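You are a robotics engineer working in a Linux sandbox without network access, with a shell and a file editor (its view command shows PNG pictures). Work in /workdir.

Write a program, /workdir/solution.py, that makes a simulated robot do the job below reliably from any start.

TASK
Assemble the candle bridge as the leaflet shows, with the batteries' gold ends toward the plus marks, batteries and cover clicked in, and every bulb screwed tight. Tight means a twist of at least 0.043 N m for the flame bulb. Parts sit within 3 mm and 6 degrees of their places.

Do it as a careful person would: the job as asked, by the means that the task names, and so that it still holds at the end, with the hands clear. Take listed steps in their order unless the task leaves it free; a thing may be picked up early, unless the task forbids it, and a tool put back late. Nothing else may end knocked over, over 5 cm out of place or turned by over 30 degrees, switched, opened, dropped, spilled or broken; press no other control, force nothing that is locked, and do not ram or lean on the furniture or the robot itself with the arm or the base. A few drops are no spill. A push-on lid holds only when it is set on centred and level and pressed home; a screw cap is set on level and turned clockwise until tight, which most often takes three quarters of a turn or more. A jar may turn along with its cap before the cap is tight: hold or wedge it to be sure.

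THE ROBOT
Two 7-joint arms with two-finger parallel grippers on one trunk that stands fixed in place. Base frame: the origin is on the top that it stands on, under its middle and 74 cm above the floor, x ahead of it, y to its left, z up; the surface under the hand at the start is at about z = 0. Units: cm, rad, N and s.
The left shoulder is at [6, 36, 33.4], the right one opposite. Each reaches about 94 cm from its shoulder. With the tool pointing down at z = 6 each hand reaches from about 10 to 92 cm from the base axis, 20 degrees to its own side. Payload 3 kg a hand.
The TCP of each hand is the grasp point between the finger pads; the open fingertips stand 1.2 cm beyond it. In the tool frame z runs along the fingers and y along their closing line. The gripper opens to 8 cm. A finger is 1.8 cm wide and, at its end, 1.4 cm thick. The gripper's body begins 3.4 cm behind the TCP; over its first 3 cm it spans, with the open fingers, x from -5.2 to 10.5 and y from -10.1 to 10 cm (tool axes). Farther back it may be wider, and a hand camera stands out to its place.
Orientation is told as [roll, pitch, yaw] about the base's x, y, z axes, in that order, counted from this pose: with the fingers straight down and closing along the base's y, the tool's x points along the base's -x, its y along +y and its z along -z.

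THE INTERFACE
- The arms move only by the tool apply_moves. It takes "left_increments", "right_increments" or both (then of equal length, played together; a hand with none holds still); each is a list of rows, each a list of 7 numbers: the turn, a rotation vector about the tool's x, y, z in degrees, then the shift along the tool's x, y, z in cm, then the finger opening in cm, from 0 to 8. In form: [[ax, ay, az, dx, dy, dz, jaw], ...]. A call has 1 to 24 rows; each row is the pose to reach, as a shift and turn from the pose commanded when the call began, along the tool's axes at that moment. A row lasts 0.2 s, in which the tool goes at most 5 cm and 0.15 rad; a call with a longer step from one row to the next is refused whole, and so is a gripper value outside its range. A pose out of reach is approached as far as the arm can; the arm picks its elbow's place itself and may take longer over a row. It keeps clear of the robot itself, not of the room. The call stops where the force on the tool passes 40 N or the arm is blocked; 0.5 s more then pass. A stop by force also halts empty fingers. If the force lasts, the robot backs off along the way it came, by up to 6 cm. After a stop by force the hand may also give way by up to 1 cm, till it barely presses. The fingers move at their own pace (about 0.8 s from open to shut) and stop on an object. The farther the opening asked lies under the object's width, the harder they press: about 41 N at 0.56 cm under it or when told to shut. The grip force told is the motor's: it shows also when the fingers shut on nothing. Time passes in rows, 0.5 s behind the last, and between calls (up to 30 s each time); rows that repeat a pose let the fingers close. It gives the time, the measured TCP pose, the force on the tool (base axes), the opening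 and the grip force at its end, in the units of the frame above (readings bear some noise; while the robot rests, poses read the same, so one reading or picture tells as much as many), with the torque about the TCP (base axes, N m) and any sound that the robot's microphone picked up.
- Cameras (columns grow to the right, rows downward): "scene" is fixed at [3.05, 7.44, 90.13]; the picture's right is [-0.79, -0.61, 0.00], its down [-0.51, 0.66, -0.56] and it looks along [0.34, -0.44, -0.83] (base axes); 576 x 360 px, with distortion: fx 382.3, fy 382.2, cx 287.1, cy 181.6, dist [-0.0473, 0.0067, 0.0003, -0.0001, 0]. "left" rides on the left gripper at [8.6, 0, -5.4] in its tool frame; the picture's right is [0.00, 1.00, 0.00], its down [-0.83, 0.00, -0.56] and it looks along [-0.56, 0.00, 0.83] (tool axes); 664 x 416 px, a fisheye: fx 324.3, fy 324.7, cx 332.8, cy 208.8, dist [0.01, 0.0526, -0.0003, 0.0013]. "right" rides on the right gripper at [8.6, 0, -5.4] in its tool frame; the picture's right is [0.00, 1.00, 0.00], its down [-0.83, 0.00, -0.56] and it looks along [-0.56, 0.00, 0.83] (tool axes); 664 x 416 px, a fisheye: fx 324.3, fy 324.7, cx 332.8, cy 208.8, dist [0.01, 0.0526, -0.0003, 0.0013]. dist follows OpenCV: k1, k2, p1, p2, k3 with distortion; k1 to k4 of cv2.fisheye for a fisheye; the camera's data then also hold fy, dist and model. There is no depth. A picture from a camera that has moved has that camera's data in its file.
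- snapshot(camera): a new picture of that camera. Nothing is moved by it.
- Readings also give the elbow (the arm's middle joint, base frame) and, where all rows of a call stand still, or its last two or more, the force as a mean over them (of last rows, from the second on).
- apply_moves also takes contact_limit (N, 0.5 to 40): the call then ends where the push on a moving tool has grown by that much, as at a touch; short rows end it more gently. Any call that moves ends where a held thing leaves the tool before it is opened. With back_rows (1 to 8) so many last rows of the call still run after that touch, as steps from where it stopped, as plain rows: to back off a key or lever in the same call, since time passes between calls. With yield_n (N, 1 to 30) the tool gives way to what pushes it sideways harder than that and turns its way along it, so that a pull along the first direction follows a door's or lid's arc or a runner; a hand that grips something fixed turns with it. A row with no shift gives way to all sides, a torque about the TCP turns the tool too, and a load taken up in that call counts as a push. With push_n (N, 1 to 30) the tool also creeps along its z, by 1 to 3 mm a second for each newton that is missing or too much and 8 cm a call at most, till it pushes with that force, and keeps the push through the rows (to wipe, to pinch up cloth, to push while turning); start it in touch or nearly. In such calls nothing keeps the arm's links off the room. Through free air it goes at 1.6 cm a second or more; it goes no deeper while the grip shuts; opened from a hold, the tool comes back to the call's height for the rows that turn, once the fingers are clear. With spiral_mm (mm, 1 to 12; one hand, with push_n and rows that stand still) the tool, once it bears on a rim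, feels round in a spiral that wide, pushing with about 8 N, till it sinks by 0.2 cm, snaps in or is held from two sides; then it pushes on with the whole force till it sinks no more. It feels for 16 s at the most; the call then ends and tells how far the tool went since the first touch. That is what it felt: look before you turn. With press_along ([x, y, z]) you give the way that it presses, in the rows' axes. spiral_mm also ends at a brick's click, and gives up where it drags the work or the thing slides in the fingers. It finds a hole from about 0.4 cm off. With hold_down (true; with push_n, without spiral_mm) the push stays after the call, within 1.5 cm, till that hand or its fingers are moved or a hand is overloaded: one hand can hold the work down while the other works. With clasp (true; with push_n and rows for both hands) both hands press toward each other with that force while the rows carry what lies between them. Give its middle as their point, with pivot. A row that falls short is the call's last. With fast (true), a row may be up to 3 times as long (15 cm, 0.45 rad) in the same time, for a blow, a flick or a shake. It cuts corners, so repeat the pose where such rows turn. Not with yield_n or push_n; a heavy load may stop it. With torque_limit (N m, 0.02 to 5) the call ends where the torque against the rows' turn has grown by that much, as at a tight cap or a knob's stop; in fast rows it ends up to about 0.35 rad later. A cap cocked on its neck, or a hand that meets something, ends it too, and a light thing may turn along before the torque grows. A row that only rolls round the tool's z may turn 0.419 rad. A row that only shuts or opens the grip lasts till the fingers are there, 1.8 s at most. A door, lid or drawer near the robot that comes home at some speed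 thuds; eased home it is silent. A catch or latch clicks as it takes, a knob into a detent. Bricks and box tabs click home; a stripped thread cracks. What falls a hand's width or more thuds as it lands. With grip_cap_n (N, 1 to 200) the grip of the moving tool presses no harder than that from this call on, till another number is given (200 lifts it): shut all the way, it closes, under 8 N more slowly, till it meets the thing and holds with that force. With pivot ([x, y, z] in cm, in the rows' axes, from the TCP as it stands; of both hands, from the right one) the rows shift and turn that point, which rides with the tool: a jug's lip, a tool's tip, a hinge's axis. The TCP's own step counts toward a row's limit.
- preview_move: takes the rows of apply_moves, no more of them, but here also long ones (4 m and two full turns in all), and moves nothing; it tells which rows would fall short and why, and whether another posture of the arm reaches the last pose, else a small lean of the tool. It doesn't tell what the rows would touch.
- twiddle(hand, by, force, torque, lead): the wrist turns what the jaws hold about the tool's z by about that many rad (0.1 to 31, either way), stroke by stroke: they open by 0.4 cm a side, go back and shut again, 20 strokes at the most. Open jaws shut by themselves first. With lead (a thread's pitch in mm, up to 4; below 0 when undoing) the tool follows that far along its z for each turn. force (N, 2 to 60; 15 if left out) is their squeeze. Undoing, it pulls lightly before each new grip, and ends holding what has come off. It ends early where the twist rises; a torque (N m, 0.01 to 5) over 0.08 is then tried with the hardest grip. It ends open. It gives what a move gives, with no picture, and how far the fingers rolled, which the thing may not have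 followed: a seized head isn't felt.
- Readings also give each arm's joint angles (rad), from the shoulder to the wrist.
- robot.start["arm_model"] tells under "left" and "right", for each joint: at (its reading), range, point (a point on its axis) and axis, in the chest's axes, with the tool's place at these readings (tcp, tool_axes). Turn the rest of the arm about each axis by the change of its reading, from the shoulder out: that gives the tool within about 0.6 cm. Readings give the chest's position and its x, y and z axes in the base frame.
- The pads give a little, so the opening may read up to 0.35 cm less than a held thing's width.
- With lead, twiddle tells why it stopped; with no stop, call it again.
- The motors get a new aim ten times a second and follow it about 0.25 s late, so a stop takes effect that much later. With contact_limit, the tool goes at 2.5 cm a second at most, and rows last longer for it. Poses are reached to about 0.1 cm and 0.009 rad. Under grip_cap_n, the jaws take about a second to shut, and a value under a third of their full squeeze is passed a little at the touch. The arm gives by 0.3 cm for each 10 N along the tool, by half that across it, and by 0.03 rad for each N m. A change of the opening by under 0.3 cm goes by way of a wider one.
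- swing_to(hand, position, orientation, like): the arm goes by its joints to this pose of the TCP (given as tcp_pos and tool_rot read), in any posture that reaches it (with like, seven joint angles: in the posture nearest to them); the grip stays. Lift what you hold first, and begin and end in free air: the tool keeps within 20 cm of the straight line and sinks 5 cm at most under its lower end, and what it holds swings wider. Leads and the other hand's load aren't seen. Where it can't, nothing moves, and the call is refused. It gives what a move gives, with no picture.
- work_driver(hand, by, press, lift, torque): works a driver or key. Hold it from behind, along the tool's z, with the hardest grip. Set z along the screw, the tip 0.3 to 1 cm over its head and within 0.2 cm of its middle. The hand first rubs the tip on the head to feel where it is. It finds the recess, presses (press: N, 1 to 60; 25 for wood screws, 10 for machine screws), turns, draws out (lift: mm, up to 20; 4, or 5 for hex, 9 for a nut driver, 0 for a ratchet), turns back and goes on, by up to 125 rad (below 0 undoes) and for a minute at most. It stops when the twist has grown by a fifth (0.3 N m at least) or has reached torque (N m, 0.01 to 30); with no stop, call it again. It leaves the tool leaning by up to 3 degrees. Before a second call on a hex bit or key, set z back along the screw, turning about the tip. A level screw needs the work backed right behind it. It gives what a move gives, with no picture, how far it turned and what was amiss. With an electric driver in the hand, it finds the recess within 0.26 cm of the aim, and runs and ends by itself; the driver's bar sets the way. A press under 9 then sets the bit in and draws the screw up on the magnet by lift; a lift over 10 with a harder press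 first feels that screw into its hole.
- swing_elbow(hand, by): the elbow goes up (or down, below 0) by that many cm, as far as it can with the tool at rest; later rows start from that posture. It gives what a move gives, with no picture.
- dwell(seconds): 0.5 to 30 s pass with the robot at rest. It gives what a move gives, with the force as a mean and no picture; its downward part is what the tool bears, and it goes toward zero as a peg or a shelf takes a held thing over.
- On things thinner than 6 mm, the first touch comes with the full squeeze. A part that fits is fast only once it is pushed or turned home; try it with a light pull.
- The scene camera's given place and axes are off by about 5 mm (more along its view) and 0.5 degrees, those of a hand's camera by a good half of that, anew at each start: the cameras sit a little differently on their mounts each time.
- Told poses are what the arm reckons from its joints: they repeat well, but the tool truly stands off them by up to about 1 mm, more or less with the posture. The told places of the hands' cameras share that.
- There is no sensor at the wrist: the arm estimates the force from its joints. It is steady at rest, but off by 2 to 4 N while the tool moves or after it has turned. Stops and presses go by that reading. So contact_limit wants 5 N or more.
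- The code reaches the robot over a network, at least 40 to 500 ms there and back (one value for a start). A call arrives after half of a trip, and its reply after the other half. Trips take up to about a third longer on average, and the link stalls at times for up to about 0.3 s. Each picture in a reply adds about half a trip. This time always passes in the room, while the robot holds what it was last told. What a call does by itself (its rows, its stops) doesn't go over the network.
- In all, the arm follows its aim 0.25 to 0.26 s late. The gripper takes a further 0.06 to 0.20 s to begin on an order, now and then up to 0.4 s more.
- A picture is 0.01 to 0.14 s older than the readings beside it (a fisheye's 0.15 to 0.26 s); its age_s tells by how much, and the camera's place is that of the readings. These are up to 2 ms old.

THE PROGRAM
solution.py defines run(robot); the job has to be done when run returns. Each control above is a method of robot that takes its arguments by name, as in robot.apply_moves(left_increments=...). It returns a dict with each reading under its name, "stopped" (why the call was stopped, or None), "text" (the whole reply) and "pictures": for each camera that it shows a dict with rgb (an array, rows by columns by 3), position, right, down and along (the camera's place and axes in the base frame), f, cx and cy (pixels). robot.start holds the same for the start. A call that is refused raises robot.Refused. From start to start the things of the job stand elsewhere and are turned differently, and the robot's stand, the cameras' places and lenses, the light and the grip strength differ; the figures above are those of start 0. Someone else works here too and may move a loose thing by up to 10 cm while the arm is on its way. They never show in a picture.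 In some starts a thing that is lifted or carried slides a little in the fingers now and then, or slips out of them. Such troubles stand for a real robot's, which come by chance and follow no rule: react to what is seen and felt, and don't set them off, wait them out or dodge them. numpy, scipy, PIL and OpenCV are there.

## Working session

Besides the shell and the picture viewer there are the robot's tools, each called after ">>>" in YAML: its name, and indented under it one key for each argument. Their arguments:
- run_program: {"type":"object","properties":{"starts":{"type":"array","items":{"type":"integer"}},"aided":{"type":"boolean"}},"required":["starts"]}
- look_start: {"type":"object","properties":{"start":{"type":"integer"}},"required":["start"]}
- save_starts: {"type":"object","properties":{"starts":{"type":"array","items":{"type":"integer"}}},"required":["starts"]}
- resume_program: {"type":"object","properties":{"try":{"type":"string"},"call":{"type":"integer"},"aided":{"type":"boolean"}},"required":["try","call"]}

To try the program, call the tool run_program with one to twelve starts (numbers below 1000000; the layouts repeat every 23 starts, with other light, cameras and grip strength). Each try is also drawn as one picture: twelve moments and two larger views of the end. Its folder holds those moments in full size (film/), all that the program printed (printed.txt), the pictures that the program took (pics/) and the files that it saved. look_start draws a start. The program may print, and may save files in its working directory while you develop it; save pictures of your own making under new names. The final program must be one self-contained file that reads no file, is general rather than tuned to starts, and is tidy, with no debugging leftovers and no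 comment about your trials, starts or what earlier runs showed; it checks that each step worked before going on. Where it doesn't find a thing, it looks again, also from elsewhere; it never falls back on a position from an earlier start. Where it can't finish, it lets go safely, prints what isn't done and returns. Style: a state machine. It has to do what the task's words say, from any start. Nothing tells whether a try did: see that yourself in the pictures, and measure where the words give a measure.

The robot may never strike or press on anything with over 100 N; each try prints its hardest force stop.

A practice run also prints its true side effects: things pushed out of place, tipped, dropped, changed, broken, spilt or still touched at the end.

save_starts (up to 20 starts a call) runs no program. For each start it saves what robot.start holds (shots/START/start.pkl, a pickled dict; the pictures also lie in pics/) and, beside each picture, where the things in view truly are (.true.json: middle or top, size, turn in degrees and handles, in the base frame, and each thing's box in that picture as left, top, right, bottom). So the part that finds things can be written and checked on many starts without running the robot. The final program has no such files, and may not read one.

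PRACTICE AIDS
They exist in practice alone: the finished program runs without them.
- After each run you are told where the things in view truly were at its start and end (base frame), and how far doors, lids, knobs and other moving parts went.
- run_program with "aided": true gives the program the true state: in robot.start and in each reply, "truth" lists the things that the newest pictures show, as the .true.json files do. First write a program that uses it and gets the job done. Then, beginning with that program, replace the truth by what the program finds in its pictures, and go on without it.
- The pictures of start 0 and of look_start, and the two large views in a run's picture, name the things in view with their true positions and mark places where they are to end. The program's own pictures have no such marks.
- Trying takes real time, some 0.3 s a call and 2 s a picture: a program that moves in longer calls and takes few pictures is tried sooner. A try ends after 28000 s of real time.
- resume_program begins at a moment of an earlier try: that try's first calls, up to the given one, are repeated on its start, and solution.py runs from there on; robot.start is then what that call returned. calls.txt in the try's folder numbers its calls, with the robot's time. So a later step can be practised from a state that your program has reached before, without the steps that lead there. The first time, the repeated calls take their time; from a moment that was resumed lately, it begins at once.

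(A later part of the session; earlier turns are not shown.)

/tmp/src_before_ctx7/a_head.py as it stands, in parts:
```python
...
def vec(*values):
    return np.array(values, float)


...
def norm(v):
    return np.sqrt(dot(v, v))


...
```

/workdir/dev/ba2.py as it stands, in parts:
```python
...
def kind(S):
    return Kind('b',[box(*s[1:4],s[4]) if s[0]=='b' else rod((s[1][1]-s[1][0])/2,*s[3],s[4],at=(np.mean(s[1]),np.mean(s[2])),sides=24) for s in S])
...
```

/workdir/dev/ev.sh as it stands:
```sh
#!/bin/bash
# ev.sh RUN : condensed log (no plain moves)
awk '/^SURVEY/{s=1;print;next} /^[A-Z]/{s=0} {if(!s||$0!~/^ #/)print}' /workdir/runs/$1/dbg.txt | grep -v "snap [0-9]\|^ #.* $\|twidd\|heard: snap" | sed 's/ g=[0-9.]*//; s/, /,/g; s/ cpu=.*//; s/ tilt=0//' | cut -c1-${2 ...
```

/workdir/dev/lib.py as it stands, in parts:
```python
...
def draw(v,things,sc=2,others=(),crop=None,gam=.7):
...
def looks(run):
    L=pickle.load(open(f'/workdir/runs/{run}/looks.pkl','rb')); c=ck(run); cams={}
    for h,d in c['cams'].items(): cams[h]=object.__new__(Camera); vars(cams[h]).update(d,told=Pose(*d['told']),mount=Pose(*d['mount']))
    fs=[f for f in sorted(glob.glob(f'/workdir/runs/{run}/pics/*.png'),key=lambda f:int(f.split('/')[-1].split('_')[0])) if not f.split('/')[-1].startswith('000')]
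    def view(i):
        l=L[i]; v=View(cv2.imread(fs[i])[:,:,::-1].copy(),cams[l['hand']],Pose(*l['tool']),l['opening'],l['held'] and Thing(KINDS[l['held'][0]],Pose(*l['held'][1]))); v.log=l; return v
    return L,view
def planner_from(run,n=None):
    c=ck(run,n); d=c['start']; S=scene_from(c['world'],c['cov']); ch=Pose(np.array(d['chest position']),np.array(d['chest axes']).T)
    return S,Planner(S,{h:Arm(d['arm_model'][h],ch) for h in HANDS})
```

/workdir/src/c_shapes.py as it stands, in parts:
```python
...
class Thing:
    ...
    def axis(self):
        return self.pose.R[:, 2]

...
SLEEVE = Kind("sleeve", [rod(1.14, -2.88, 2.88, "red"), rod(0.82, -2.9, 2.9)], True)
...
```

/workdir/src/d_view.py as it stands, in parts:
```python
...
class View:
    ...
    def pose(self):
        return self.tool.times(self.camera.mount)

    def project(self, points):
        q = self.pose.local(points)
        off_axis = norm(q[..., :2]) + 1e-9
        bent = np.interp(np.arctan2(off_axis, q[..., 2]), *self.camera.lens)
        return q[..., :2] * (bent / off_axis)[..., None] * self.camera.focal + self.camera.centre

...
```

>>> run_program:
  starts: [161,162,163,165,166,167,170,173,175,177]
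  aided: true

```text
start 161: the program ran to its end; ended at 2138 s after 918 calls; force stops 0; side effects: none; picture: runs/032_start161/film.png
truly, at the start (base frame, cm): candle bridge middle [32.7, -46.1, 7.4], turned -25.0 degrees; drip ring middle [22.4, -18.3, 0.6], turned -45.0 degrees; candle sleeve middle [17.8, -24.1, 2.9], turned -177.0 degrees; drip ring middle [58.8, -11.9, 0.6], turned -32.0 degrees; candle sleeve middle [26.5, -13.4, 1.0], turned -24.0 degrees; drip ring middle [32.1, -15.6, 0.6], turned 96.0 degrees; candle sleeve middle [41.8, -30.3, 2.9], turned 148.0 degrees; drip ring middle [42.7, -14.8, 0.6], turned 26.0 degrees; candle sleeve middle [65.1, -19.2, 1.0], turned -40.0 degrees; drip ring middle [68.4, -14.3, 0.6], turned 75.0 degrees; candle sleeve middle [49.0, -13.4, 1.0], turned -96.0 degrees; flame bulb middle [45.3, -61.9, 2.6], turned 53.0 degrees; flame bulb middle [27.0, -63.0, 2.6], turned 63.0 degrees; flame bulb middle [30.2, -89.0, 2.6], turned 119.0 degrees; flame bulb middle [50.8, -64.4, 2.6], turned 25.0 degrees; flame bulb middle [36.0, -78.6, 2.6], turned 0.0 degrees
truly, at the end (base frame, cm): candle bridge middle [35.6, -46.8, 7.4], turned -26.0 degrees; drip ring middle [37.1, -43.7, 8.4], turned -92.0 degrees; candle sleeve middle [47.8, -48.9, 7.4], turned 90.0 degrees; drip ring middle [47.9, -48.9, 4.0], turned 177.0 degrees; candle sleeve middle [37.1, -43.7, 11.8], turned 65.0 degrees; drip ring middle [26.4, -38.3, 4.0], turned 124.0 degrees; candle sleeve middle [26.3, -38.3, 7.4], turned 38.0 degrees; drip ring middle [42.4, -46.3, 6.2], turned 54.0 degrees; candle sleeve middle [42.5, -46.3, 9.6], turned -100.0 degrees; drip ring middle [31.8, -40.9, 6.2], turned -14.0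 degrees; candle sleeve middle [31.7, -41.0, 9.6], turned 124.0 degrees; flame bulb middle [47.9, -49.0, 12.0], turned 146.0 degrees; flame bulb middle [31.7, -41.0, 14.2], turned 95.0 degrees; flame bulb middle [26.4, -38.3, 12.0], turned 135.0 degrees; flame bulb middle [37.1, -43.6, 16.4], turned 37.0 degrees; flame bulb middle [42.5, -46.3, 14.2], turned -11.0 degrees
done: battery at -3 cm
done: battery at +3 cm
done: cover at +0 cm
done: drip ring at -12 cm
done: drip ring at +12 cm
done: drip ring at -6 cm
done: drip ring at +6 cm
done: drip ring at +0 cm
done: sleeve at -12 cm
done: sleeve at +12 cm
look: the hand does not get to its pose
done: sleeve at -6 cm
done: sleeve at +6 cm
done: sleeve at +0 cm
done: bulb at -12 cm
done: bulb at +12 cm
check: the bridge is not to be seen at its place
done: bulb at -6 cm
done: bulb at +6 cm
done: bulb at +0 cm
the candle bridge is assembled

start 162: the program ran to its end; ended at 1925 s after 780 calls; force stops 0; side effects: none; picture: runs/032_start162/film.png
truly, at the start (base frame, cm): candle bridge middle [35.3, -6.7, 7.4], turned 83.0 degrees; drip ring middle [16.7, 0.6, 0.6], turned -70.0 degrees; candle sleeve middle [27.5, 17.7, 2.9], turned -80.0 degrees; drip ring middle [46.0, 22.8, 0.6], turned -94.0 degrees; candle sleeve middle [52.9, 21.6, 2.9], turned 56.0 degrees; drip ring middle [16.7, 21.9, 0.6], turned -23.0 degrees; candle sleeve middle [51.2, -13.8, 2.9], turned 60.0 degrees; drip ring middle [16.4, 9.4, 0.6], turned 171.0 degrees; candle sleeve middle [17.9, 15.0, 1.0], turned -13.0 degrees; drip ring middle [48.3, 6.7, 0.6], turned -138.0 degrees; candle sleeve middle [42.3, 24.3, 2.9], turned -154.0 degrees; flame bulb middle [48.3, -1.4, 2.6], turned 171.0 degrees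; flame bulb middle [48.1, -21.9, 2.6], turned 170.0 degrees; flame bulb middle [18.3, -18.3, 2.6], turned -67.0 degrees; flame bulb middle [35.6, -38.4, 2.6], turned 106.0 degrees; battery middle [45.4, -49.5, 1.3], turned 18.0 degrees
truly, at the end (base frame, cm): candle bridge middle [34.7, -6.6, 7.4], turned 82.0 degrees; drip ring middle [30.4, -12.0, 6.2], turned 35.0 degrees; candle sleeve middle [33.0, 5.8, 7.4], turned 146.0 degrees; drip ring middle [31.3, -6.1, 8.4], turned 69.0 degrees; candle sleeve middle [29.5, -17.9, 7.4], turned -18.0 degrees; drip ring middle [32.2, -0.2, 6.2], turned -23.0 degrees; candle sleeve middle [30.3, -12.0, 9.6], turned -91.0 degrees; drip ring middle [33.1, 5.7, 4.0], turned 111.0 degrees; candle sleeve middle [31.2, -6.1, 11.8], turned -127.0 degrees; drip ring middle [29.5, -17.9, 4.0], turned 132.0 degrees; candle sleeve middle [32.1, -0.2, 9.6], turned 114.0 degrees; flame bulb middle [29.5, -18.0, 12.0], turned -135.0 degrees; flame bulb middle [33.0, 5.8, 12.0], turned 114.0 degrees; flame bulb middle [30.4, -12.0, 14.2], turned -154.0 degrees; flame bulb middle [32.2, -0.2, 14.2], turned -17.0 degrees; flame bulb middle [31.3, -6.1, 16.4], turned 129.0 degrees
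done: battery at -3 cm
done: battery at +3 cm
done: cover at +0 cm
done: drip ring at -12 cm
done: drip ring at +12 cm
done: drip ring at -6 cm
done: drip ring at +6 cm
done: drip ring at +0 cm
done: sleeve at -12 cm
done: sleeve at +12 cm
done: sleeve at -6 cm
done: sleeve at +6 cm
done: sleeve at +0 cm
done: bulb at -12 cm
done: bulb at +12 cm
done: bulb at -6 cm
done: bulb at +6 cm
done: bulb at +0 cm
the candle bridge is assembled

start 163: the program ran to its end; ended at 1762 s after 757 calls; force stops 0; side effects: none; picture: runs/032_start163/film.png
truly, at the start (base frame, cm): candle bridge middle [32.2, 1.2, 7.4], turned -87.0 degrees; drip ring middle [22.6, 35.4, 0.6], turned -24.0 degrees; candle sleeve middle [62.5, 41.4, 1.0], turned 170.0 degrees; drip ring middle [14.8, 12.6, 0.6], turned -33.0 degrees; candle sleeve middle [16.0, 7.3, 1.0], turned 5.0 degrees; drip ring middle [61.2, 28.4, 0.6], turned -60.0 degrees; candle sleeve middle [53.8, 30.9, 2.9], turned -34.0 degrees; drip ring middle [61.4, 35.5, 0.6], turned -104.0 degrees; candle sleeve middle [30.4, 28.4, 2.9], turned -73.0 degrees; drip ring middle [46.8, 35.9, 0.6], turned -12.0 degrees; candle sleeve middle [49.9, 18.9, 2.9], turned -170.0 degrees; flame bulb middle [15.8, 2.4, 2.6], turned -84.0 degrees; flame bulb middle [13.0, -14.6, 2.6], turned 114.0 degrees; flame bulb middle [18.8, -10.1, 2.6], turned 31.0 degrees; flame bulb middle [58.6, -23.4, 2.6], turned -111.0 degrees; flame bulb middle [45.5, -10.9, 2.6], turned -75.0 degrees
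truly, at the end (base frame, cm): candle bridge middle [32.5, 1.2, 7.4], turned -87.0 degrees; drip ring middle [36.0, 1.4, 8.4], turned 20.0 degrees; candle sleeve middle [36.0, 1.4, 11.8], turned -25.0 degrees; drip ring middle [35.3, 13.4, 4.0], turned 128.0 degrees; candle sleeve middle [36.3, -4.6, 9.6], turned 68.0 degrees; drip ring middle [36.4, -4.6, 6.2], turned 133.0 degrees; candle sleeve middle [35.7, 7.4, 9.6], turned -141.0 degrees; drip ring middle [35.7, 7.3, 6.2], turned 157.0 degrees; candle sleeve middle [36.7, -10.6, 7.4], turned -50.0 degrees; drip ring middle [36.7, -10.6, 4.0], turned 97.0 degrees; candle sleeve middle [35.4, 13.4, 7.4], turned -71.0 degrees; flame bulb middle [36.3, -4.6, 14.2], turned -18.0 degrees; flame bulb middle [35.7, 7.4, 14.2], turned -165.0 degrees; flame bulb middle [36.6, -10.6, 12.0], turned -43.0 degrees; flame bulb middle [36.0, 1.4, 16.4], turned 11.0 degrees; flame bulb middle [35.4, 13.4, 12.0], turned 4.0 degrees
done: battery at -3 cm
done: battery at +3 cm
done: cover at +0 cm
done: drip ring at -12 cm
done: drip ring at +12 cm
done: drip ring at -6 cm
done: drip ring at +6 cm
done: drip ring at +0 cm
done: sleeve at -12 cm
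done: sleeve at +12 cm
done: sleeve at -6 cm
done: sleeve at +6 cm
done: sleeve at +0 cm
done: bulb at -12 cm
done: bulb at +12 cm
done: bulb at -6 cm
done: bulb at +6 cm
done: bulb at +0 cm
the candle bridge is assembled

start 165: the program ran to its end; ended at 1920 s after 825 calls; force stops 0; side effects: none; picture: runs/032_start165/film.png
truly, at the start (base frame, cm): candle bridge middle [33.3, 1.5, 7.4], turned -90.0 degrees; drip ring middle [26.5, 34.7, 0.6], turned -70.0 degrees; candle sleeve middle [34.0, 37.6, 2.9], turned 63.0 degrees; drip ring middle [46.9, 9.5, 0.6], turned 98.0 degrees; candle sleeve middle [14.4, 20.7, 2.9], turned -151.0 degrees; drip ring middle [57.6, 42.2, 0.6], turned -28.0 degrees; candle sleeve middle [25.6, 35.3, 4.0], turned 132.0 degrees; drip ring middle [8.8, 23.1, 0.6], turned -104.0 degrees; candle sleeve middle [23.1, 0.1, 2.9], turned -77.0 degrees; drip ring middle [49.0, 31.3, 0.6], turned 39.0 degrees; candle sleeve middle [47.2, 5.8, 2.9], turned -157.0 degrees; flame bulb middle [43.7, -1.0, 2.6], turned -105.0 degrees; flame bulb middle [27.1, -35.7, 2.6], turned 21.0 degrees; flame bulb middle [35.8, -32.6, 2.6], turned 144.0 degrees; flame bulb middle [28.4, -26.1, 2.6], turned 102.0 degrees; flame bulb middle [50.0, -8.6, 2.6], turned 130.0 degrees
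truly, at the end (base frame, cm): candle bridge middle [33.5, 1.5, 7.4], turned -89.0 degrees; drip ring middle [37.0, 1.5, 8.4], turned -69.0 degrees; candle sleeve middle [37.1, -4.5, 9.6], turned -117.0 degrees; drip ring middle [36.9, 7.5, 6.2], turned 94.0 degrees; candle sleeve middle [37.0, 7.5, 9.6], turned 92.0 degrees; drip ring middle [37.2, -10.5, 4.0], turned -148.0 degrees; candle sleeve middle [37.0, 1.5, 11.8], turned -107.0 degrees; drip ring middle [37.0, -4.5, 6.2], turned -53.0 degrees; candle sleeve middle [37.2, -10.5, 7.4], turned 43.0 degrees; drip ring middle [36.9, 13.6, 4.0], turned 160.0 degrees; candle sleeve middle [36.9, 13.6, 7.4], turned 83.0 degrees; flame bulb middle [37.0, 1.5, 16.4], turned -146.0 degrees; flame bulb middle [37.1, -4.5, 14.2], turned -168.0 degrees; flame bulb middle [36.9, 13.5, 12.0], turned -47.0 degrees; flame bulb middle [37.0, 7.5, 14.2], turned -71.0 degrees; flame bulb middle [37.1, -10.5, 12.0], turned 120.0 degrees
done: battery at -3 cm
done: battery at +3 cm
done: cover at +0 cm
done: drip ring at -12 cm
done: drip ring at +12 cm
done: drip ring at -6 cm
done: drip ring at +6 cm
done: drip ring at +0 cm
done: sleeve at -12 cm
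done: sleeve at +12 cm
done: sleeve at -6 cm
done: sleeve at +6 cm
done: sleeve at +0 cm
done: bulb at -12 cm
done: bulb at +12 cm
done: bulb at -6 cm
done: bulb at +6 cm
done: bulb at +0 cm
the candle bridge is assembled

start 166: the program ran to its end; ended at 2179 s after 888 calls; force stops 0; side effects: none; picture: runs/032_start166/film.png
truly, at the start (base frame, cm): candle bridge middle [28.6, -39.2, 7.4], turned -91.0 degrees; drip ring middle [23.7, -9.4, 0.6], turned -22.0 degrees; candle sleeve middle [42.9, -23.3, 2.9], turned 168.0 degrees; drip ring middle [16.6, -13.9, 0.6], turned 66.0 degrees; candle sleeve middle [21.7, -0.9, 2.9], turned -129.0 degrees; drip ring middle [65.8, -11.0, 0.6], turned -88.0 degrees; candle sleeve middle [18.8, -45.0, 2.9], turned -118.0 degrees; drip ring middle [31.3, -4.7, 0.6], turned 59.0 degrees; candle sleeve middle [54.5, -13.3, 2.9], turned -105.0 degrees; drip ring middle [49.6, -25.3, 0.6], turned 50.0 degrees; candle sleeve middle [48.9, -47.5, 2.9], turned 81.0 degrees; flame bulb middle [3.5, -49.4, 2.6], turned 19.0 degrees; flame bulb middle [15.8, -73.9, 2.6], turned -73.0 degrees; flame bulb middle [42.6, -30.4, 2.6], turned -104.0 degrees; flame bulb middle [39.0, -51.8, 2.6], turned 153.0 degrees; flame bulb middle [44.6, -39.8, 2.6], turned -29.0 degrees
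truly, at the end (base frame, cm): candle bridge middle [30.9, -37.1, 7.4], turned -91.0 degrees; drip ring middle [34.3, -49.0, 4.0], turned -112.0 degrees; candle sleeve middle [34.6, -25.1, 7.4], turned -73.0 degrees; drip ring middle [34.6, -31.1, 6.2], turned -38.0 degrees; candle sleeve middle [34.3, -49.1, 7.4], turned 141.0 degrees; drip ring middle [34.5, -37.1, 8.4], turned 122.0 degrees; candle sleeve middle [34.5, -37.1, 11.8], turned -134.0 degrees; drip ring middle [34.4, -43.1, 6.2], turned -15.0 degrees; candle sleeve middle [34.5, -31.1, 9.6], turned 148.0 degrees; drip ring middle [34.5, -25.1, 4.0], turned 157.0 degrees; candle sleeve middle [34.4, -43.1, 9.6], turned 49.0 degrees; flame bulb middle [34.4, -37.1, 16.4], turned 82.0 degrees; flame bulb middle [34.5, -31.1, 14.2], turned -175.0 degrees; flame bulb middle [34.6, -25.1, 12.0], turned 65.0 degrees; flame bulb middle [34.3, -43.1, 14.2], turned 172.0 degrees; flame bulb middle [34.2, -49.1, 12.0], turned 125.0 degrees
done: battery at -3 cm
done: battery at +3 cm
done: cover at +0 cm
done: drip ring at -12 cm
done: drip ring at +12 cm
done: drip ring at -6 cm
done: drip ring at +6 cm
done: drip ring at +0 cm
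done: sleeve at -12 cm
done: sleeve at +12 cm
done: sleeve at -6 cm
done: sleeve at +6 cm
done: sleeve at +0 cm
done: bulb at -12 cm
done: bulb at +12 cm
done: bulb at -6 cm
done: bulb at +6 cm
done: bulb at +0 cm
the candle bridge is assembled

start 167: the program ran to its end; ended at 2059 s after 895 calls; force stops 0; side effects: none; picture: runs/032_start167/film.png
truly, at the start (base frame, cm): candle bridge middle [12.8, -15.8, 7.4], turned 7.0 degrees; drip ring middle [5.8, 18.4, 0.6], turned 123.0 degrees; candle sleeve middle [43.6, 1.9, 2.9], turned 179.0 degrees; drip ring middle [34.7, 20.2, 0.6], turned 3.0 degrees; candle sleeve middle [17.9, 24.1, 2.9], turned 156.0 degrees; drip ring middle [51.6, 20.7, 0.6], turned 105.0 degrees; candle sleeve middle [18.5, -0.1, 2.9], turned -63.0 degrees; drip ring middle [30.2, 7.4, 0.6], turned 10.0 degrees; candle sleeve middle [31.0, 1.0, 2.9], turned 17.0 degrees; drip ring middle [43.9, 23.6, 0.6], turned 163.0 degrees; candle sleeve middle [11.0, 12.4, 2.9], turned -85.0 degrees; flame bulb middle [43.4, -7.5, 2.6], turned 122.0 degrees; flame bulb middle [38.8, -15.8, 2.6], turned 102.0 degrees; flame bulb middle [13.8, -2.2, 2.6], turned 157.0 degrees; flame bulb middle [40.5, -48.8, 2.6], turned -71.0 degrees; flame bulb middle [37.0, -7.4, 2.6], turned -138.0 degrees
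truly, at the end (base frame, cm): candle bridge middle [14.3, -10.8, 7.4], turned 7.0 degrees; drip ring middle [14.0, -7.3, 8.4], turned -84.0 degrees; candle sleeve middle [2.0, -8.7, 7.4], turned 14.0 degrees; drip ring middle [19.8, -6.7, 6.2], turned 91.0 degrees; candle sleeve middle [8.0, -8.0, 9.6], turned -25.0 degrees; drip ring middle [2.0, -8.7, 4.0], turned -76.0 degrees; candle sleeve middle [13.9, -7.3, 11.8], turned -81.0 degrees; drip ring middle [8.0, -8.0, 6.2], turned 40.0 degrees; candle sleeve middle [25.9, -5.9, 7.4], turned -60.0 degrees; drip ring middle [25.9, -6.0, 4.0], turned -77.0 degrees; candle sleeve middle [19.8, -6.7, 9.6], turned -85.0 degrees; flame bulb middle [25.9, -6.0, 12.0], turned 141.0 degrees; flame bulb middle [8.0, -8.0, 14.2], turned 76.0 degrees; flame bulb middle [13.9, -7.3, 16.4], turned -49.0 degrees; flame bulb middle [19.9, -6.7, 14.2], turned 21.0 degrees; flame bulb middle [2.0, -8.7, 12.0], turned 75.0 degrees
done: battery at -3 cm
pick: the hand met something on its way to the battery
done: battery at +3 cm
done: cover at +0 cm
done: drip ring at -12 cm
done: drip ring at +12 cm
done: drip ring at -6 cm
done: drip ring at +6 cm
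done: drip ring at +0 cm
done: sleeve at -12 cm
done: sleeve at +12 cm
done: sleeve at -6 cm
done: sleeve at +6 cm
done: sleeve at +0 cm
done: bulb at -12 cm
done: bulb at +12 cm
done: bulb at -6 cm
done: bulb at +6 cm
done: bulb at +0 cm
the candle bridge is assembled

start 170: the program ran to its end; ended at 1832 s after 745 calls; force stops 0; side effects: none; picture: runs/032_start170/film.png
truly, at the start (base frame, cm): candle bridge middle [33.1, -10.1, 7.4], turned 92.0 degrees; drip ring middle [49.7, 24.2, 0.6], turned -106.0 degrees; candle sleeve middle [49.6, 3.3, 2.9], turned 95.0 degrees; drip ring middle [21.4, -16.6, 0.6], turned 157.0 degrees; candle sleeve middle [44.1, 10.2, 1.0], turned -177.0 degrees; drip ring middle [15.0, 15.2, 0.6], turned 27.0 degrees; candle sleeve middle [56.0, 26.4, 2.9], turned 160.0 degrees; drip ring middle [31.3, 25.8, 0.6], turned -112.0 degrees; candle sleeve middle [21.9, 6.8, 2.9], turned 73.0 degrees; drip ring middle [48.2, 7.1, 0.6], turned -163.0 degrees; candle sleeve middle [30.3, 29.9, 2.9], turned 28.0 degrees; flame bulb middle [28.4, 9.9, 2.6], turned -56.0 degrees; flame bulb middle [45.7, -12.9, 2.6], turned 7.0 degrees; flame bulb middle [44.4, -22.4, 2.6], turned -142.0 degrees; flame bulb middle [53.8, -35.1, 2.6], turned 163.0 degrees; flame bulb middle [42.8, -47.1, 2.6], turned -64.0 degrees
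truly, at the end (base frame, cm): candle bridge middle [32.6, -10.0, 7.4], turned 90.0 degrees; drip ring middle [29.2, -22.0, 4.0], turned -104.0 degrees; candle sleeve middle [29.3, -22.0, 7.4], turned -173.0 degrees; drip ring middle [29.2, -16.0, 6.2], turned -53.0 degrees; candle sleeve middle [29.2, -10.0, 11.8], turned -24.0 degrees; drip ring middle [29.1, 2.0, 4.0], turned -19.0 degrees; candle sleeve middle [29.1, 1.9, 7.4], turned 85.0 degrees; drip ring middle [29.1, -4.0, 6.2], turned 35.0 degrees; candle sleeve middle [29.2, -16.0, 9.6], turned -15.0 degrees; drip ring middle [29.1, -10.0, 8.4], turned 19.0 degrees; candle sleeve middle [29.1, -4.1, 9.6], turned -2.0 degrees; flame bulb middle [29.1, -10.0, 16.4], turned 128.0 degrees; flame bulb middle [29.1, -16.0, 14.2], turned -108.0 degrees; flame bulb middle [29.2, -22.0, 12.0], turned -123.0 degrees; flame bulb middle [29.0, 2.0, 12.0], turned 31.0 degrees; flame bulb middle [29.1, -4.0, 14.2], turned -148.0 degrees
done: battery at -3 cm
done: battery at +3 cm
done: cover at +0 cm
done: drip ring at -12 cm
done: drip ring at +12 cm
done: drip ring at -6 cm
done: drip ring at +6 cm
done: drip ring at +0 cm
done: sleeve at -12 cm
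done: sleeve at +12 cm
done: sleeve at -6 cm
done: sleeve at +6 cm
done: sleeve at +0 cm
done: bulb at -12 cm
done: bulb at +12 cm
done: bulb at -6 cm
done: bulb at +6 cm
done: bulb at +0 cm
the candle bridge is assembled

start 173: the program ran to its end; ended at 2099 s after 946 calls; force stops 0; side effects: none; picture: runs/032_start173/film.png
truly, at the start (base frame, cm): candle bridge middle [24.9, -22.4, 7.4], turned -79.0 degrees; drip ring middle [9.2, -8.8, 0.6], turned 124.0 degrees; candle sleeve middle [12.2, -15.7, 2.9], turned 16.0 degrees; drip ring middle [58.8, 12.7, 0.6], turned 97.0 degrees; candle sleeve middle [42.8, -22.0, 2.9], turned -95.0 degrees; drip ring middle [-1.5, -10.1, 0.6], turned -86.0 degrees; candle sleeve middle [48.6, 4.9, 2.9], turned 144.0 degrees; drip ring middle [50.8, 7.5, 0.6], turned -7.0 degrees; candle sleeve middle [25.4, 12.1, 2.9], turned 137.0 degrees; drip ring middle [42.1, -12.5, 0.6], turned -48.0 degrees; candle sleeve middle [37.6, 7.7, 2.9], turned -156.0 degrees; flame bulb middle [37.8, -19.1, 2.6], turned -155.0 degrees; flame bulb middle [40.2, -35.3, 2.6], turned 16.0 degrees; flame bulb middle [9.1, -20.4, 2.6], turned -61.0 degrees; flame bulb middle [11.7, -47.4, 2.6], turned 176.0 degrees; flame bulb middle [12.2, -54.4, 2.6], turned 27.0 degrees
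truly, at the end (base frame, cm): candle bridge middle [28.0, -22.5, 7.4], turned -79.0 degrees; drip ring middle [30.4, -16.0, 6.2], turned 102.0 degrees; candle sleeve middle [30.4, -15.9, 9.6], turned -150.0 degrees; drip ring middle [29.2, -10.0, 4.0], turned -79.0 degrees; candle sleeve middle [32.6, -27.8, 9.6], turned -3.0 degrees; drip ring middle [31.4, -21.9, 8.4], turned -91.0 degrees; candle sleeve middle [33.7, -33.6, 7.4], turned -80.0 degrees; drip ring middle [32.6, -27.7, 6.2], turned -112.0 degrees; candle sleeve middle [31.4, -21.8, 11.8], turned 138.0 degrees; drip ring middle [33.7, -33.6, 4.0], turned 40.0 degrees; candle sleeve middle [29.2, -10.1, 7.4], turned -158.0 degrees; flame bulb middle [30.3, -15.9, 14.2], turned -59.0 degrees; flame bulb middle [29.2, -10.1, 12.0], turned -132.0 degrees; flame bulb middle [33.7, -33.6, 12.0], turned -25.0 degrees; flame bulb middle [31.5, -21.8, 16.4], turned -74.0 degrees; flame bulb middle [32.6, -27.7, 14.2], turned 122.0 degrees
done: battery at -3 cm
pick: the fingers closed to 0.0 cm at the battery
done: battery at +3 cm
pick: stopped in row 3 (right hand): the held thing left the tool; the commanded pose is now the measured one
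done: cover at +0 cm
done: drip ring at -12 cm
done: drip ring at +12 cm
pick: stopped in row 4 (left hand): the held thing left the tool; the commanded pose is now the measured one
done: drip ring at -6 cm
done: drip ring at +6 cm
done: drip ring at +0 cm
done: sleeve at -12 cm
done: sleeve at +12 cm
done: sleeve at -6 cm
done: sleeve at +6 cm
done: sleeve at +0 cm
done: bulb at -12 cm
done: bulb at +12 cm
done: bulb at -6 cm
done: bulb at +6 cm
done: bulb at +0 cm
the candle bridge is assembled

start 175: the program ran to its end; ended at 1893 s after 800 calls; force stops 0; side effects: none; picture: runs/032_start175/film.png
truly, at the start (base frame, cm): candle bridge middle [31.9, -8.8, 7.4], turned -93.0 degrees; drip ring middle [16.6, 20.1, 0.6], turned -176.0 degrees; candle sleeve middle [42.9, -15.5, 2.9], turned -34.0 degrees; drip ring middle [52.8, 21.2, 0.6], turned 156.0 degrees; candle sleeve middle [35.2, 29.2, 2.9], turned -154.0 degrees; drip ring middle [43.2, 0.6, 0.6], turned -77.0 degrees; candle sleeve middle [50.0, 24.3, 1.0], turned 91.0 degrees; drip ring middle [44.2, 24.8, 0.6], turned -107.0 degrees; candle sleeve middle [22.1, 7.8, 1.0], turned 0.0 degrees; drip ring middle [51.2, 3.1, 0.6], turned 103.0 degrees; candle sleeve middle [20.3, 21.1, 2.9], turned -22.0 degrees; flame bulb middle [15.8, 2.6, 2.6], turned -23.0 degrees; flame bulb middle [35.1, -46.3, 2.6], turned 70.0 degrees; flame bulb middle [18.2, -5.4, 2.6], turned -149.0 degrees; flame bulb middle [44.7, -22.6, 2.6], turned -177.0 degrees; flame bulb middle [21.1, -12.0, 2.6], turned 101.0 degrees
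truly, at the end (base frame, cm): candle bridge middle [32.2, -8.8, 7.4], turned -94.0 degrees; drip ring middle [35.7, -9.0, 8.4], turned -45.0 degrees; candle sleeve middle [36.4, 3.0, 7.4], turned 115.0 degrees; drip ring middle [34.9, -20.9, 4.0], turned 97.0 degrees; candle sleeve middle [36.1, -3.0, 9.6], turned 86.0 degrees; drip ring middle [35.3, -14.9, 6.2], turned -121.0 degrees; candle sleeve middle [35.2, -14.9, 9.6], turned -81.0 degrees; drip ring middle [36.1, -3.0, 6.2], turned 179.0 degrees; candle sleeve middle [35.7, -8.9, 11.8], turned 127.0 degrees; drip ring middle [36.4, 3.0, 4.0], turned -127.0 degrees; candle sleeve middle [34.9, -21.0, 7.4], turned -6.0 degrees; flame bulb middle [35.3, -15.0, 14.2], turned 147.0 degrees; flame bulb middle [35.7, -9.0, 16.4], turned 104.0 degrees; flame bulb middle [34.9, -21.0, 12.0], turned -59.0 degrees; flame bulb middle [36.1, -3.0, 14.2], turned 148.0 degrees; flame bulb middle [36.4, 3.0, 12.0], turned -122.0 degrees
done: battery at -3 cm
done: battery at +3 cm
done: cover at +0 cm
done: drip ring at -12 cm
done: drip ring at +12 cm
done: drip ring at -6 cm
done: drip ring at +6 cm
done: drip ring at +0 cm
done: sleeve at -12 cm
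done: sleeve at +12 cm
done: sleeve at -6 cm
done: sleeve at +6 cm
done: sleeve at +0 cm
done: bulb at -12 cm
done: bulb at +12 cm
done: bulb at -6 cm
done: bulb at +6 cm
done: bulb at +0 cm
the candle bridge is assembled

start 177: the program ran to its end; ended at 1141 s after 710 calls; force stops 0; side effects: none; picture: runs/032_start177/film.png
truly, at the start (base frame, cm): candle bridge middle [26.9, -29.5, 7.4], turned 98.0 degrees; drip ring middle [7.1, -20.1, 0.6], turned -156.0 degrees; candle sleeve middle [44.2, 1.3, 2.9], turned -85.0 degrees; drip ring middle [9.6, -5.7, 0.6], turned -42.0 degrees; candle sleeve middle [16.3, -1.4, 2.9], turned -35.0 degrees; drip ring middle [39.5, -20.4, 0.6], turned 99.0 degrees; candle sleeve middle [15.3, -23.0, 2.9], turned -21.0 degrees; drip ring middle [29.4, 1.2, 0.6], turned 91.0 degrees; candle sleeve middle [28.5, -9.4, 2.9], turned -144.0 degrees; drip ring middle [66.1, -0.8, 0.6], turned -66.0 degrees; candle sleeve middle [65.3, 0.2, 4.0], turned -137.0 degrees; flame bulb middle [16.2, -54.4, 2.6], turned 94.0 degrees; flame bulb middle [22.8, -59.7, 2.6], turned 36.0 degrees; flame bulb middle [38.6, -32.2, 2.6], turned -80.0 degrees; flame bulb middle [60.3, -61.5, 2.6], turned 76.0 degrees; flame bulb middle [42.5, -43.3, 2.6], turned -112.0 degrees
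truly, at the end (base frame, cm): candle bridge middle [29.6, -28.0, 7.4], turned 96.0 degrees; drip ring middle [26.7, -34.3, 6.2], turned 81.0 degrees; candle sleeve middle [25.5, -22.4, 9.6], turned -16.0 degrees; drip ring middle [25.6, -22.4, 6.2], turned 63.0 degrees; candle sleeve middle [26.7, -34.3, 9.6], turned 38.0 degrees; drip ring middle [27.3, -40.4, 4.0], turned 175.0 degrees; candle sleeve middle [16.4, -19.8, 1.0], turned -9.0 degrees; drip ring middle [24.9, -16.4, 4.0], turned 108.0 degrees; candle sleeve middle [24.9, -16.4, 7.4], turned -143.0 degrees; drip ring middle [26.2, -28.4, 8.4], turned -99.0 degrees; candle sleeve middle [27.3, -40.4, 7.4], turned 117.0 degrees; flame bulb middle [16.2, -54.4, 2.6], turned 94.0 degrees; flame bulb middle [22.8, -59.7, 2.6], turned 36.0 degrees; flame bulb middle [38.6, -32.2, 2.6], turned -80.0 degrees; flame bulb middle [60.3, -61.5, 2.6], turned 76.0 degrees; flame bulb middle [42.5, -43.3, 2.6], turned -112.0 degrees
done: battery at -3 cm
done: battery at +3 cm
done: cover at +0 cm
done: drip ring at -12 cm
done: drip ring at +12 cm
done: drip ring at -6 cm
done: drip ring at +6 cm
no way to the drip ring at +0 cm yet
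done: drip ring at +0 cm
done: sleeve at -12 cm
done: sleeve at +12 cm
done: sleeve at -6 cm
pick: the sleeve has left the fingers
done: sleeve at +6 cm
pick: the sleeve has left the fingers
no way to the sleeve at +0 cm yet
no way to the sleeve at +0 cm yet
no way to the sleeve at +0 cm yet
no way to the sleeve at +0 cm yet
no way to the sleeve at +0 cm yet
not done: sleeve at +0 cm, bulb at -12 cm, bulb at +12 cm, bulb at -6 cm, bulb at +6 cm, bulb at +0 cm
```

```bash
cd /workdir; python3 dev/st.py 032 | cut -c1-330 | head -10; dev/ev.sh 032_start177 | awk '/CHECK sleeve at -6/{f=1} f' | head -64 | cut -c1-140; ls runs/032_start177/film | head -20
```

```text
032_start161 | cpu | 110/342 | {} | survey@drip ring at +0 cm | AL:sleeve at +12 cm:d[0.2, -0.0, -0.2]r-0.02 | T:sleeve at -6 cm:the hand does not get to its pose | T:bulb at -6 cm:the bridge is not to be seen at its | survey@bulb at -6 cm
032_start162 | cpu | 69/335 | {'cover at +0 cm': 2}
032_start163 | cpu | 63/337 | {'drip ring at -6 cm': 2} | AL:drip ring at +12 cm:d[0.0, 0.0, 0.3]r-0.0 | AL:drip ring at +12 cm:d[0.0, -0.0, 0.3]r-0.01 | PI:drip ring at +6 cm:d[0.1, -0.0, 0.4]r0.01 | AL:drip ring at +6 cm:d[0.1, -0.0, 0.4]r0.01 | AL:bulb at -12 cm:d[-0.0, -0.0, 0.2]r0.01
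032_start165 | cpu | 76/347 | {'drip ring at +6 cm': 3, 'drip ring at +0 cm': 6}
032_start166 | cpu | 85/342 | {'cover at +0 cm': 2}
032_start167 | cpu | 108/329 | {'battery at +3 cm': 2, 'cover at +0 cm': 2, 'bulb at +0 cm': 2} | T:battery at +3 cm:the hand met something on its way t
032_start170 | cpu | 65/331 | {'drip ring at -6 cm': 2}
032_start173 | cpu | 111/345 | {'cover at +0 cm': 2, 'drip ring at +0 cm': 2} | AL:battery at -3 cm:d[0.0, 0.1, 0.3]r0.0 | T:battery at +3 cm:the fingers closed to 0.0 cm at the | T:cover at +0 cm:stopped in row 3 (right hand): the | survey@cover at +0 cm | T:drip ring at -6 cm:stopped in row 4 (left hand): the h | survey@drip r
032_start175 | cpu | 84/338 | {'battery at -3 cm': 2, 'battery at +3 cm': 2}
032_start177 | cpu | 123/339 | {'cover at +0 cm': 2, 'drip ring at +0 cm': 2} | AL:cover at +0 cm:d[-0.5, -0.0, 0.0]r0.0 | AL:cover at +0 cm:d[-0.5, -0.0, 0.0]r0.01 | AL:cover at +0 cm:d[-0.1, -0.0, 0.2]r-0.06 | AL:cover at +0 cm:d[-0.1, -0.0, 0.1]r-0.07 | survey@drip ring at +0 cm | T:sleeve at +6 cm:the sleeve has left the fin
CHECK sleeve at -6 cm
   bridge agree=0.75 p=[29.67,-27.99,-0.01] err=[0.07,0.01,-0.01] yaw=95.9/96.0
   sleeve ev=0.69 ag=0.85 p=[26.75,-34.33,9.57] ax=[-0.0,-0.01,1.0] err=[0.05,-0.03,-0.03] off=[-0.06,-0.01,-0.02]
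CHOOSE sleeve at -6 cm
   left cost=0.2 sleeve at [44.1,1.2,2.9] grip=0 seat
LOOK sleeve at +6 cm
   sleeve ev=0.71 ag=0.90 p=[44.23,1.34,2.9] ax=[0.0,0.0,1.0] err=[0.03,0.04,-0.0] 
   sleeve ev=0.71 ag=0.85 p=[44.23,1.33,2.9] ax=[0.0,0.0,1.0] err=[0.03,0.03,-0.0] 
PICK sleeve at +6 cm
  TROUBLE the sleeve has left the fingers
RECOVER sleeve at +6 cm
CHOOSE sleeve at +6 cm
SURVEY sleeve at +6 cm
   bridge agree=0.65 p=[29.47,-28.14,0.13] err=[-0.13,-0.14,0.13] yaw=96.0/96.0
   sleeve ev=-0.00 ag=0.22 p=[25.37,-22.53,9.73] ax=[0.0,0.0,1.0] err=[0.47,-6.13,2.33] 
CHOOSE sleeve at +6 cm
   left cost=0.2 sleeve at [44.0,1.4,2.9] grip=0 seat
LOOK sleeve at +6 cm
   sleeve ev=0.67 ag=0.85 p=[44.1,1.42,2.9] ax=[-0.0,0.0,1.0] err=[0.1,0.02,-0.0] 
   sleeve ev=0.58 ag=0.88 p=[44.11,1.43,2.9] ax=[-0.0,0.0,1.0] err=[0.11,0.03,0.0] 
PICK sleeve at +6 cm
   held d=[-0.03,-0.02,-0.04] rot=[0.01,0.01,-0.0] ev=0.53 ag=0.61 err=[0.13,-0.04,0.07]
CARRY sleeve at +6 cm
ALIGN sleeve at +6 cm
   held d=[-0.02,0.01,-0.06] rot=[0.01,0.0,-0.0] ev=0.28 ag=0.49 err=[0.06,-0.04,0.14]
   bridge agree=0.79 p=[29.74,-28.09,0.06] err=[0.14,-0.09,0.06] yaw=95.8/96.0
   held d=[0.02,-0.06,-0.07] rot=[0.03,-0.01,-0.0] ev=0.46 ag=0.39 err=[0.08,-0.01,0.07] tilt=1
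   bridge agree=0.79 p=[29.7,-28.08,-0.01] err=[0.1,-0.08,-0.01] yaw=95.7/96.0
INSERT sleeve at +6 cm
RELEASE sleeve at +6 cm
CHECK sleeve at +6 cm
   bridge agree=0.81 p=[29.71,-28.07,-0.01] err=[0.11,-0.07,-0.01] yaw=95.7/96.0
   sleeve ev=0.43 ag=0.82 p=[25.59,-22.4,9.58] ax=[-0.01,0.01,1.0] err=[0.09,-0.0,-0.02] off=[-0.04,0.04,-0.0]
CHOOSE sleeve at +6 cm
   left cost=3.5 sleeve at [15.2,-23.1,2.9] grip=2 seat
LOOK sleeve at +0 cm
   sleeve ev=0.72 ag=0.82 p=[15.34,-22.97,2.9] ax=[0.0,0.0,1.0] err=[0.04,0.03,0.0] 
CHOOSE sleeve at +0 cm
   left cost=3.5 sleeve at [15.3,-23.0,2.9] grip=2 ASIDE
LOOK sleeve at +0 cm
   sleeve ev=0.65 ag=0.84 p=[15.35,-22.98,2.9] ax=[-0.0,-0.0,1.0] err=[0.05,0.02,0.0] 
   sleeve ev=0.57 ag=0.81 p=[15.33,-23.0,2.9] ax=[-0.0,0.0,1.0] err=[0.03,-0.0,0.0] 
PICK sleeve at +0 cm
  TROUBLE the sleeve has left the fingers
RECOVER sleeve at +0 cm
CHOOSE sleeve at +0 cm
SURVEY sleeve at +0 cm
   bridge agree=0.67 p=[29.45,-28.13,0.14] err=[-0.15,-0.13,0.14] yaw=96.1/96.0
   sleeve ev=-0.00 ag=0.19 p=[25.97,-28.5,11.94] ax=[0.0,0.0,1.0] err=[-0.73,5.8,2.34] 
CHOOSE sleeve at +0 cm
SURVEY sleeve at +0 cm
   bridge agree=0.65 p=[29.44,-28.1,0.2] err=[-0.16,-0.1,0.2] yaw=95.8/96.0
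   sleeve ev=-0.00 ag=0.15 p=[25.96,-28.45,12.0] ax=[0.0,0.0,1.0] err=[-0.74,5.85,2.4] 
CHOOSE sleeve at +0 cm
SURVEY sleeve at +0 cm
   bridge agree=0.69 p=[29.48,-28.13,0.18] err=[-0.12,-0.13,0.18] yaw=96.0/96.0
   sleeve ev=-0.00 ag=0.24 p=[26.0,-28.5,11.98] ax=[0.0,0.0,1.0] err=[-0.7,5.8,2.38] 
CHOOSE sleeve at +0 cm
SURVEY sleeve at +0 cm
   bridge agree=0.70 p=[29.47,-28.13,0.12] err=[-0.13,-0.13,0.12] yaw=96.0/96.0
   sleeve ev=-0.00 ag=0.25 p=[25.99,-28.5,11.92] ax=[0.0,0.0,1.0] err=[-0.71,5.8,2.32] 
CHOOSE sleeve at +0 cm
SURVEY sleeve at +0 cm
   bridge agree=0.68 p=[29.48,-28.11,0.19] err=[-0.12,-0.11,0.19] yaw=95.9/96.0
00_0s.png
01_36s.png
02_94s.png
03_135s.png
04_193s.png
05_274s.png
06_380s.png
07_525s.png
08_727s.png
09_852s.png
10_1004s.png
11_1141s.png
```

```bash
cd /workdir && export OMP_NUM_THREADS=1; cat > dev/t69.py <<'E'
exec(open('/workdir/dev/t22.py').read().split("if __name__")[0])
S,Pl=planner_from('032_start177'); print([(p.kind.name,p.pose.p.round(1),p.axis.round(2)) for p in S.loose])
L,view=looks('032_start177'); V=[view(i) for i in range(len(L)-8,len(L))]
c=vec(16.4,-19.8,1); vs=sorted(V,key=lambda v:norm(v.project(c)-(332,200)))[:3]
cv2.imwrite('/tmp/m.png',np.hstack([draw(v,[p for p in S.loose if p.kind is SLEEVE],1) for v in vs]))
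E
python3 dev/t69.py; tail -n 400 runs/032_start177/dbg.txt | grep -A12 "^PICK sleeve at +0" | cut -c1-170
```

```text
[('sleeve', array([ 16.3, -19.8,   1.1]), array([-0.16, -0.99,  0.  ])), ('bulb', array([ 42.5, -43.3,   2.6]), array([0., 0., 1.])), ('bulb', array([ 38.6, -32.3,   2.6]), array([ 0., -0.,  1.])), ('bulb', array([ 22.7, -59.8,   2.6]), array([-0., -0.,  1.])), ('bulb', array([ 16.1, -54.5,   2.6]), array([-0., -0.,  1.])), ('bulb', array([ 60.3, -61.5,   2.6]), array([-0.,  0.,  1.]))]
PICK sleeve at +0 cm cpu=82/339
 #561 apply* l t=895 p=[15.41, -23.02, 5.2] r=[0.0, -0.26, -2.79] F=[1.3, 0.1, 1.1] o=3.2 g=0.1  
 #562 apply l t=896 p=[15.41, -23.03, 5.18] r=[0.0, -0.26, -2.79] F=[1.1, 0.3, 1.3] o=2.21 g=20.0  
 #563 apply l t=898 p=[15.35, -22.98, 11.11] r=[0.0, -0.26, -2.79] F=[0.6, 2.4, -0.7] o=0.28 g=0.0  
 #565 snap 121 
  TROUBLE the sleeve has left the fingers
RECOVER sleeve at +0 cm cpu=82/339
 #567 apply l t=901 p=[15.35, -23.02, 11.11] r=[0.0, -0.26, -2.79] F=[0.4, 2.3, -1.2] o=3.0 g=0.0  
 #568 apply l t=903 p=[15.35, -23.01, 19.13] r=[0.0, -0.26, -2.79] F=[0.7, 2.9, -0.1] o=3.0 g=0.1  
CHOOSE sleeve at +0 cm cpu=82/339
SURVEY sleeve at +0 cm cpu=82/339
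 #569 swing l t=905 p=[42.48, -10.34, 28.79] r=[-0.21, -0.01, -1.62] F=[0.0, 3.2, 0.7] o=3.0 g=0.0 [0.5, 0.3, 0.4, 1.8, 0.1, 1.2, -0.8] 
 #570 swing l t=907 p=[57.41, 16.2, 40.03] r=[0.0, 0.3, -0.36] F=[-0.4, 1.8, 1.4] o=3.0 g=0.1 [0.1, 0.2, 0.3, 1.6, -0.1, 1.6, 0.0] 
```

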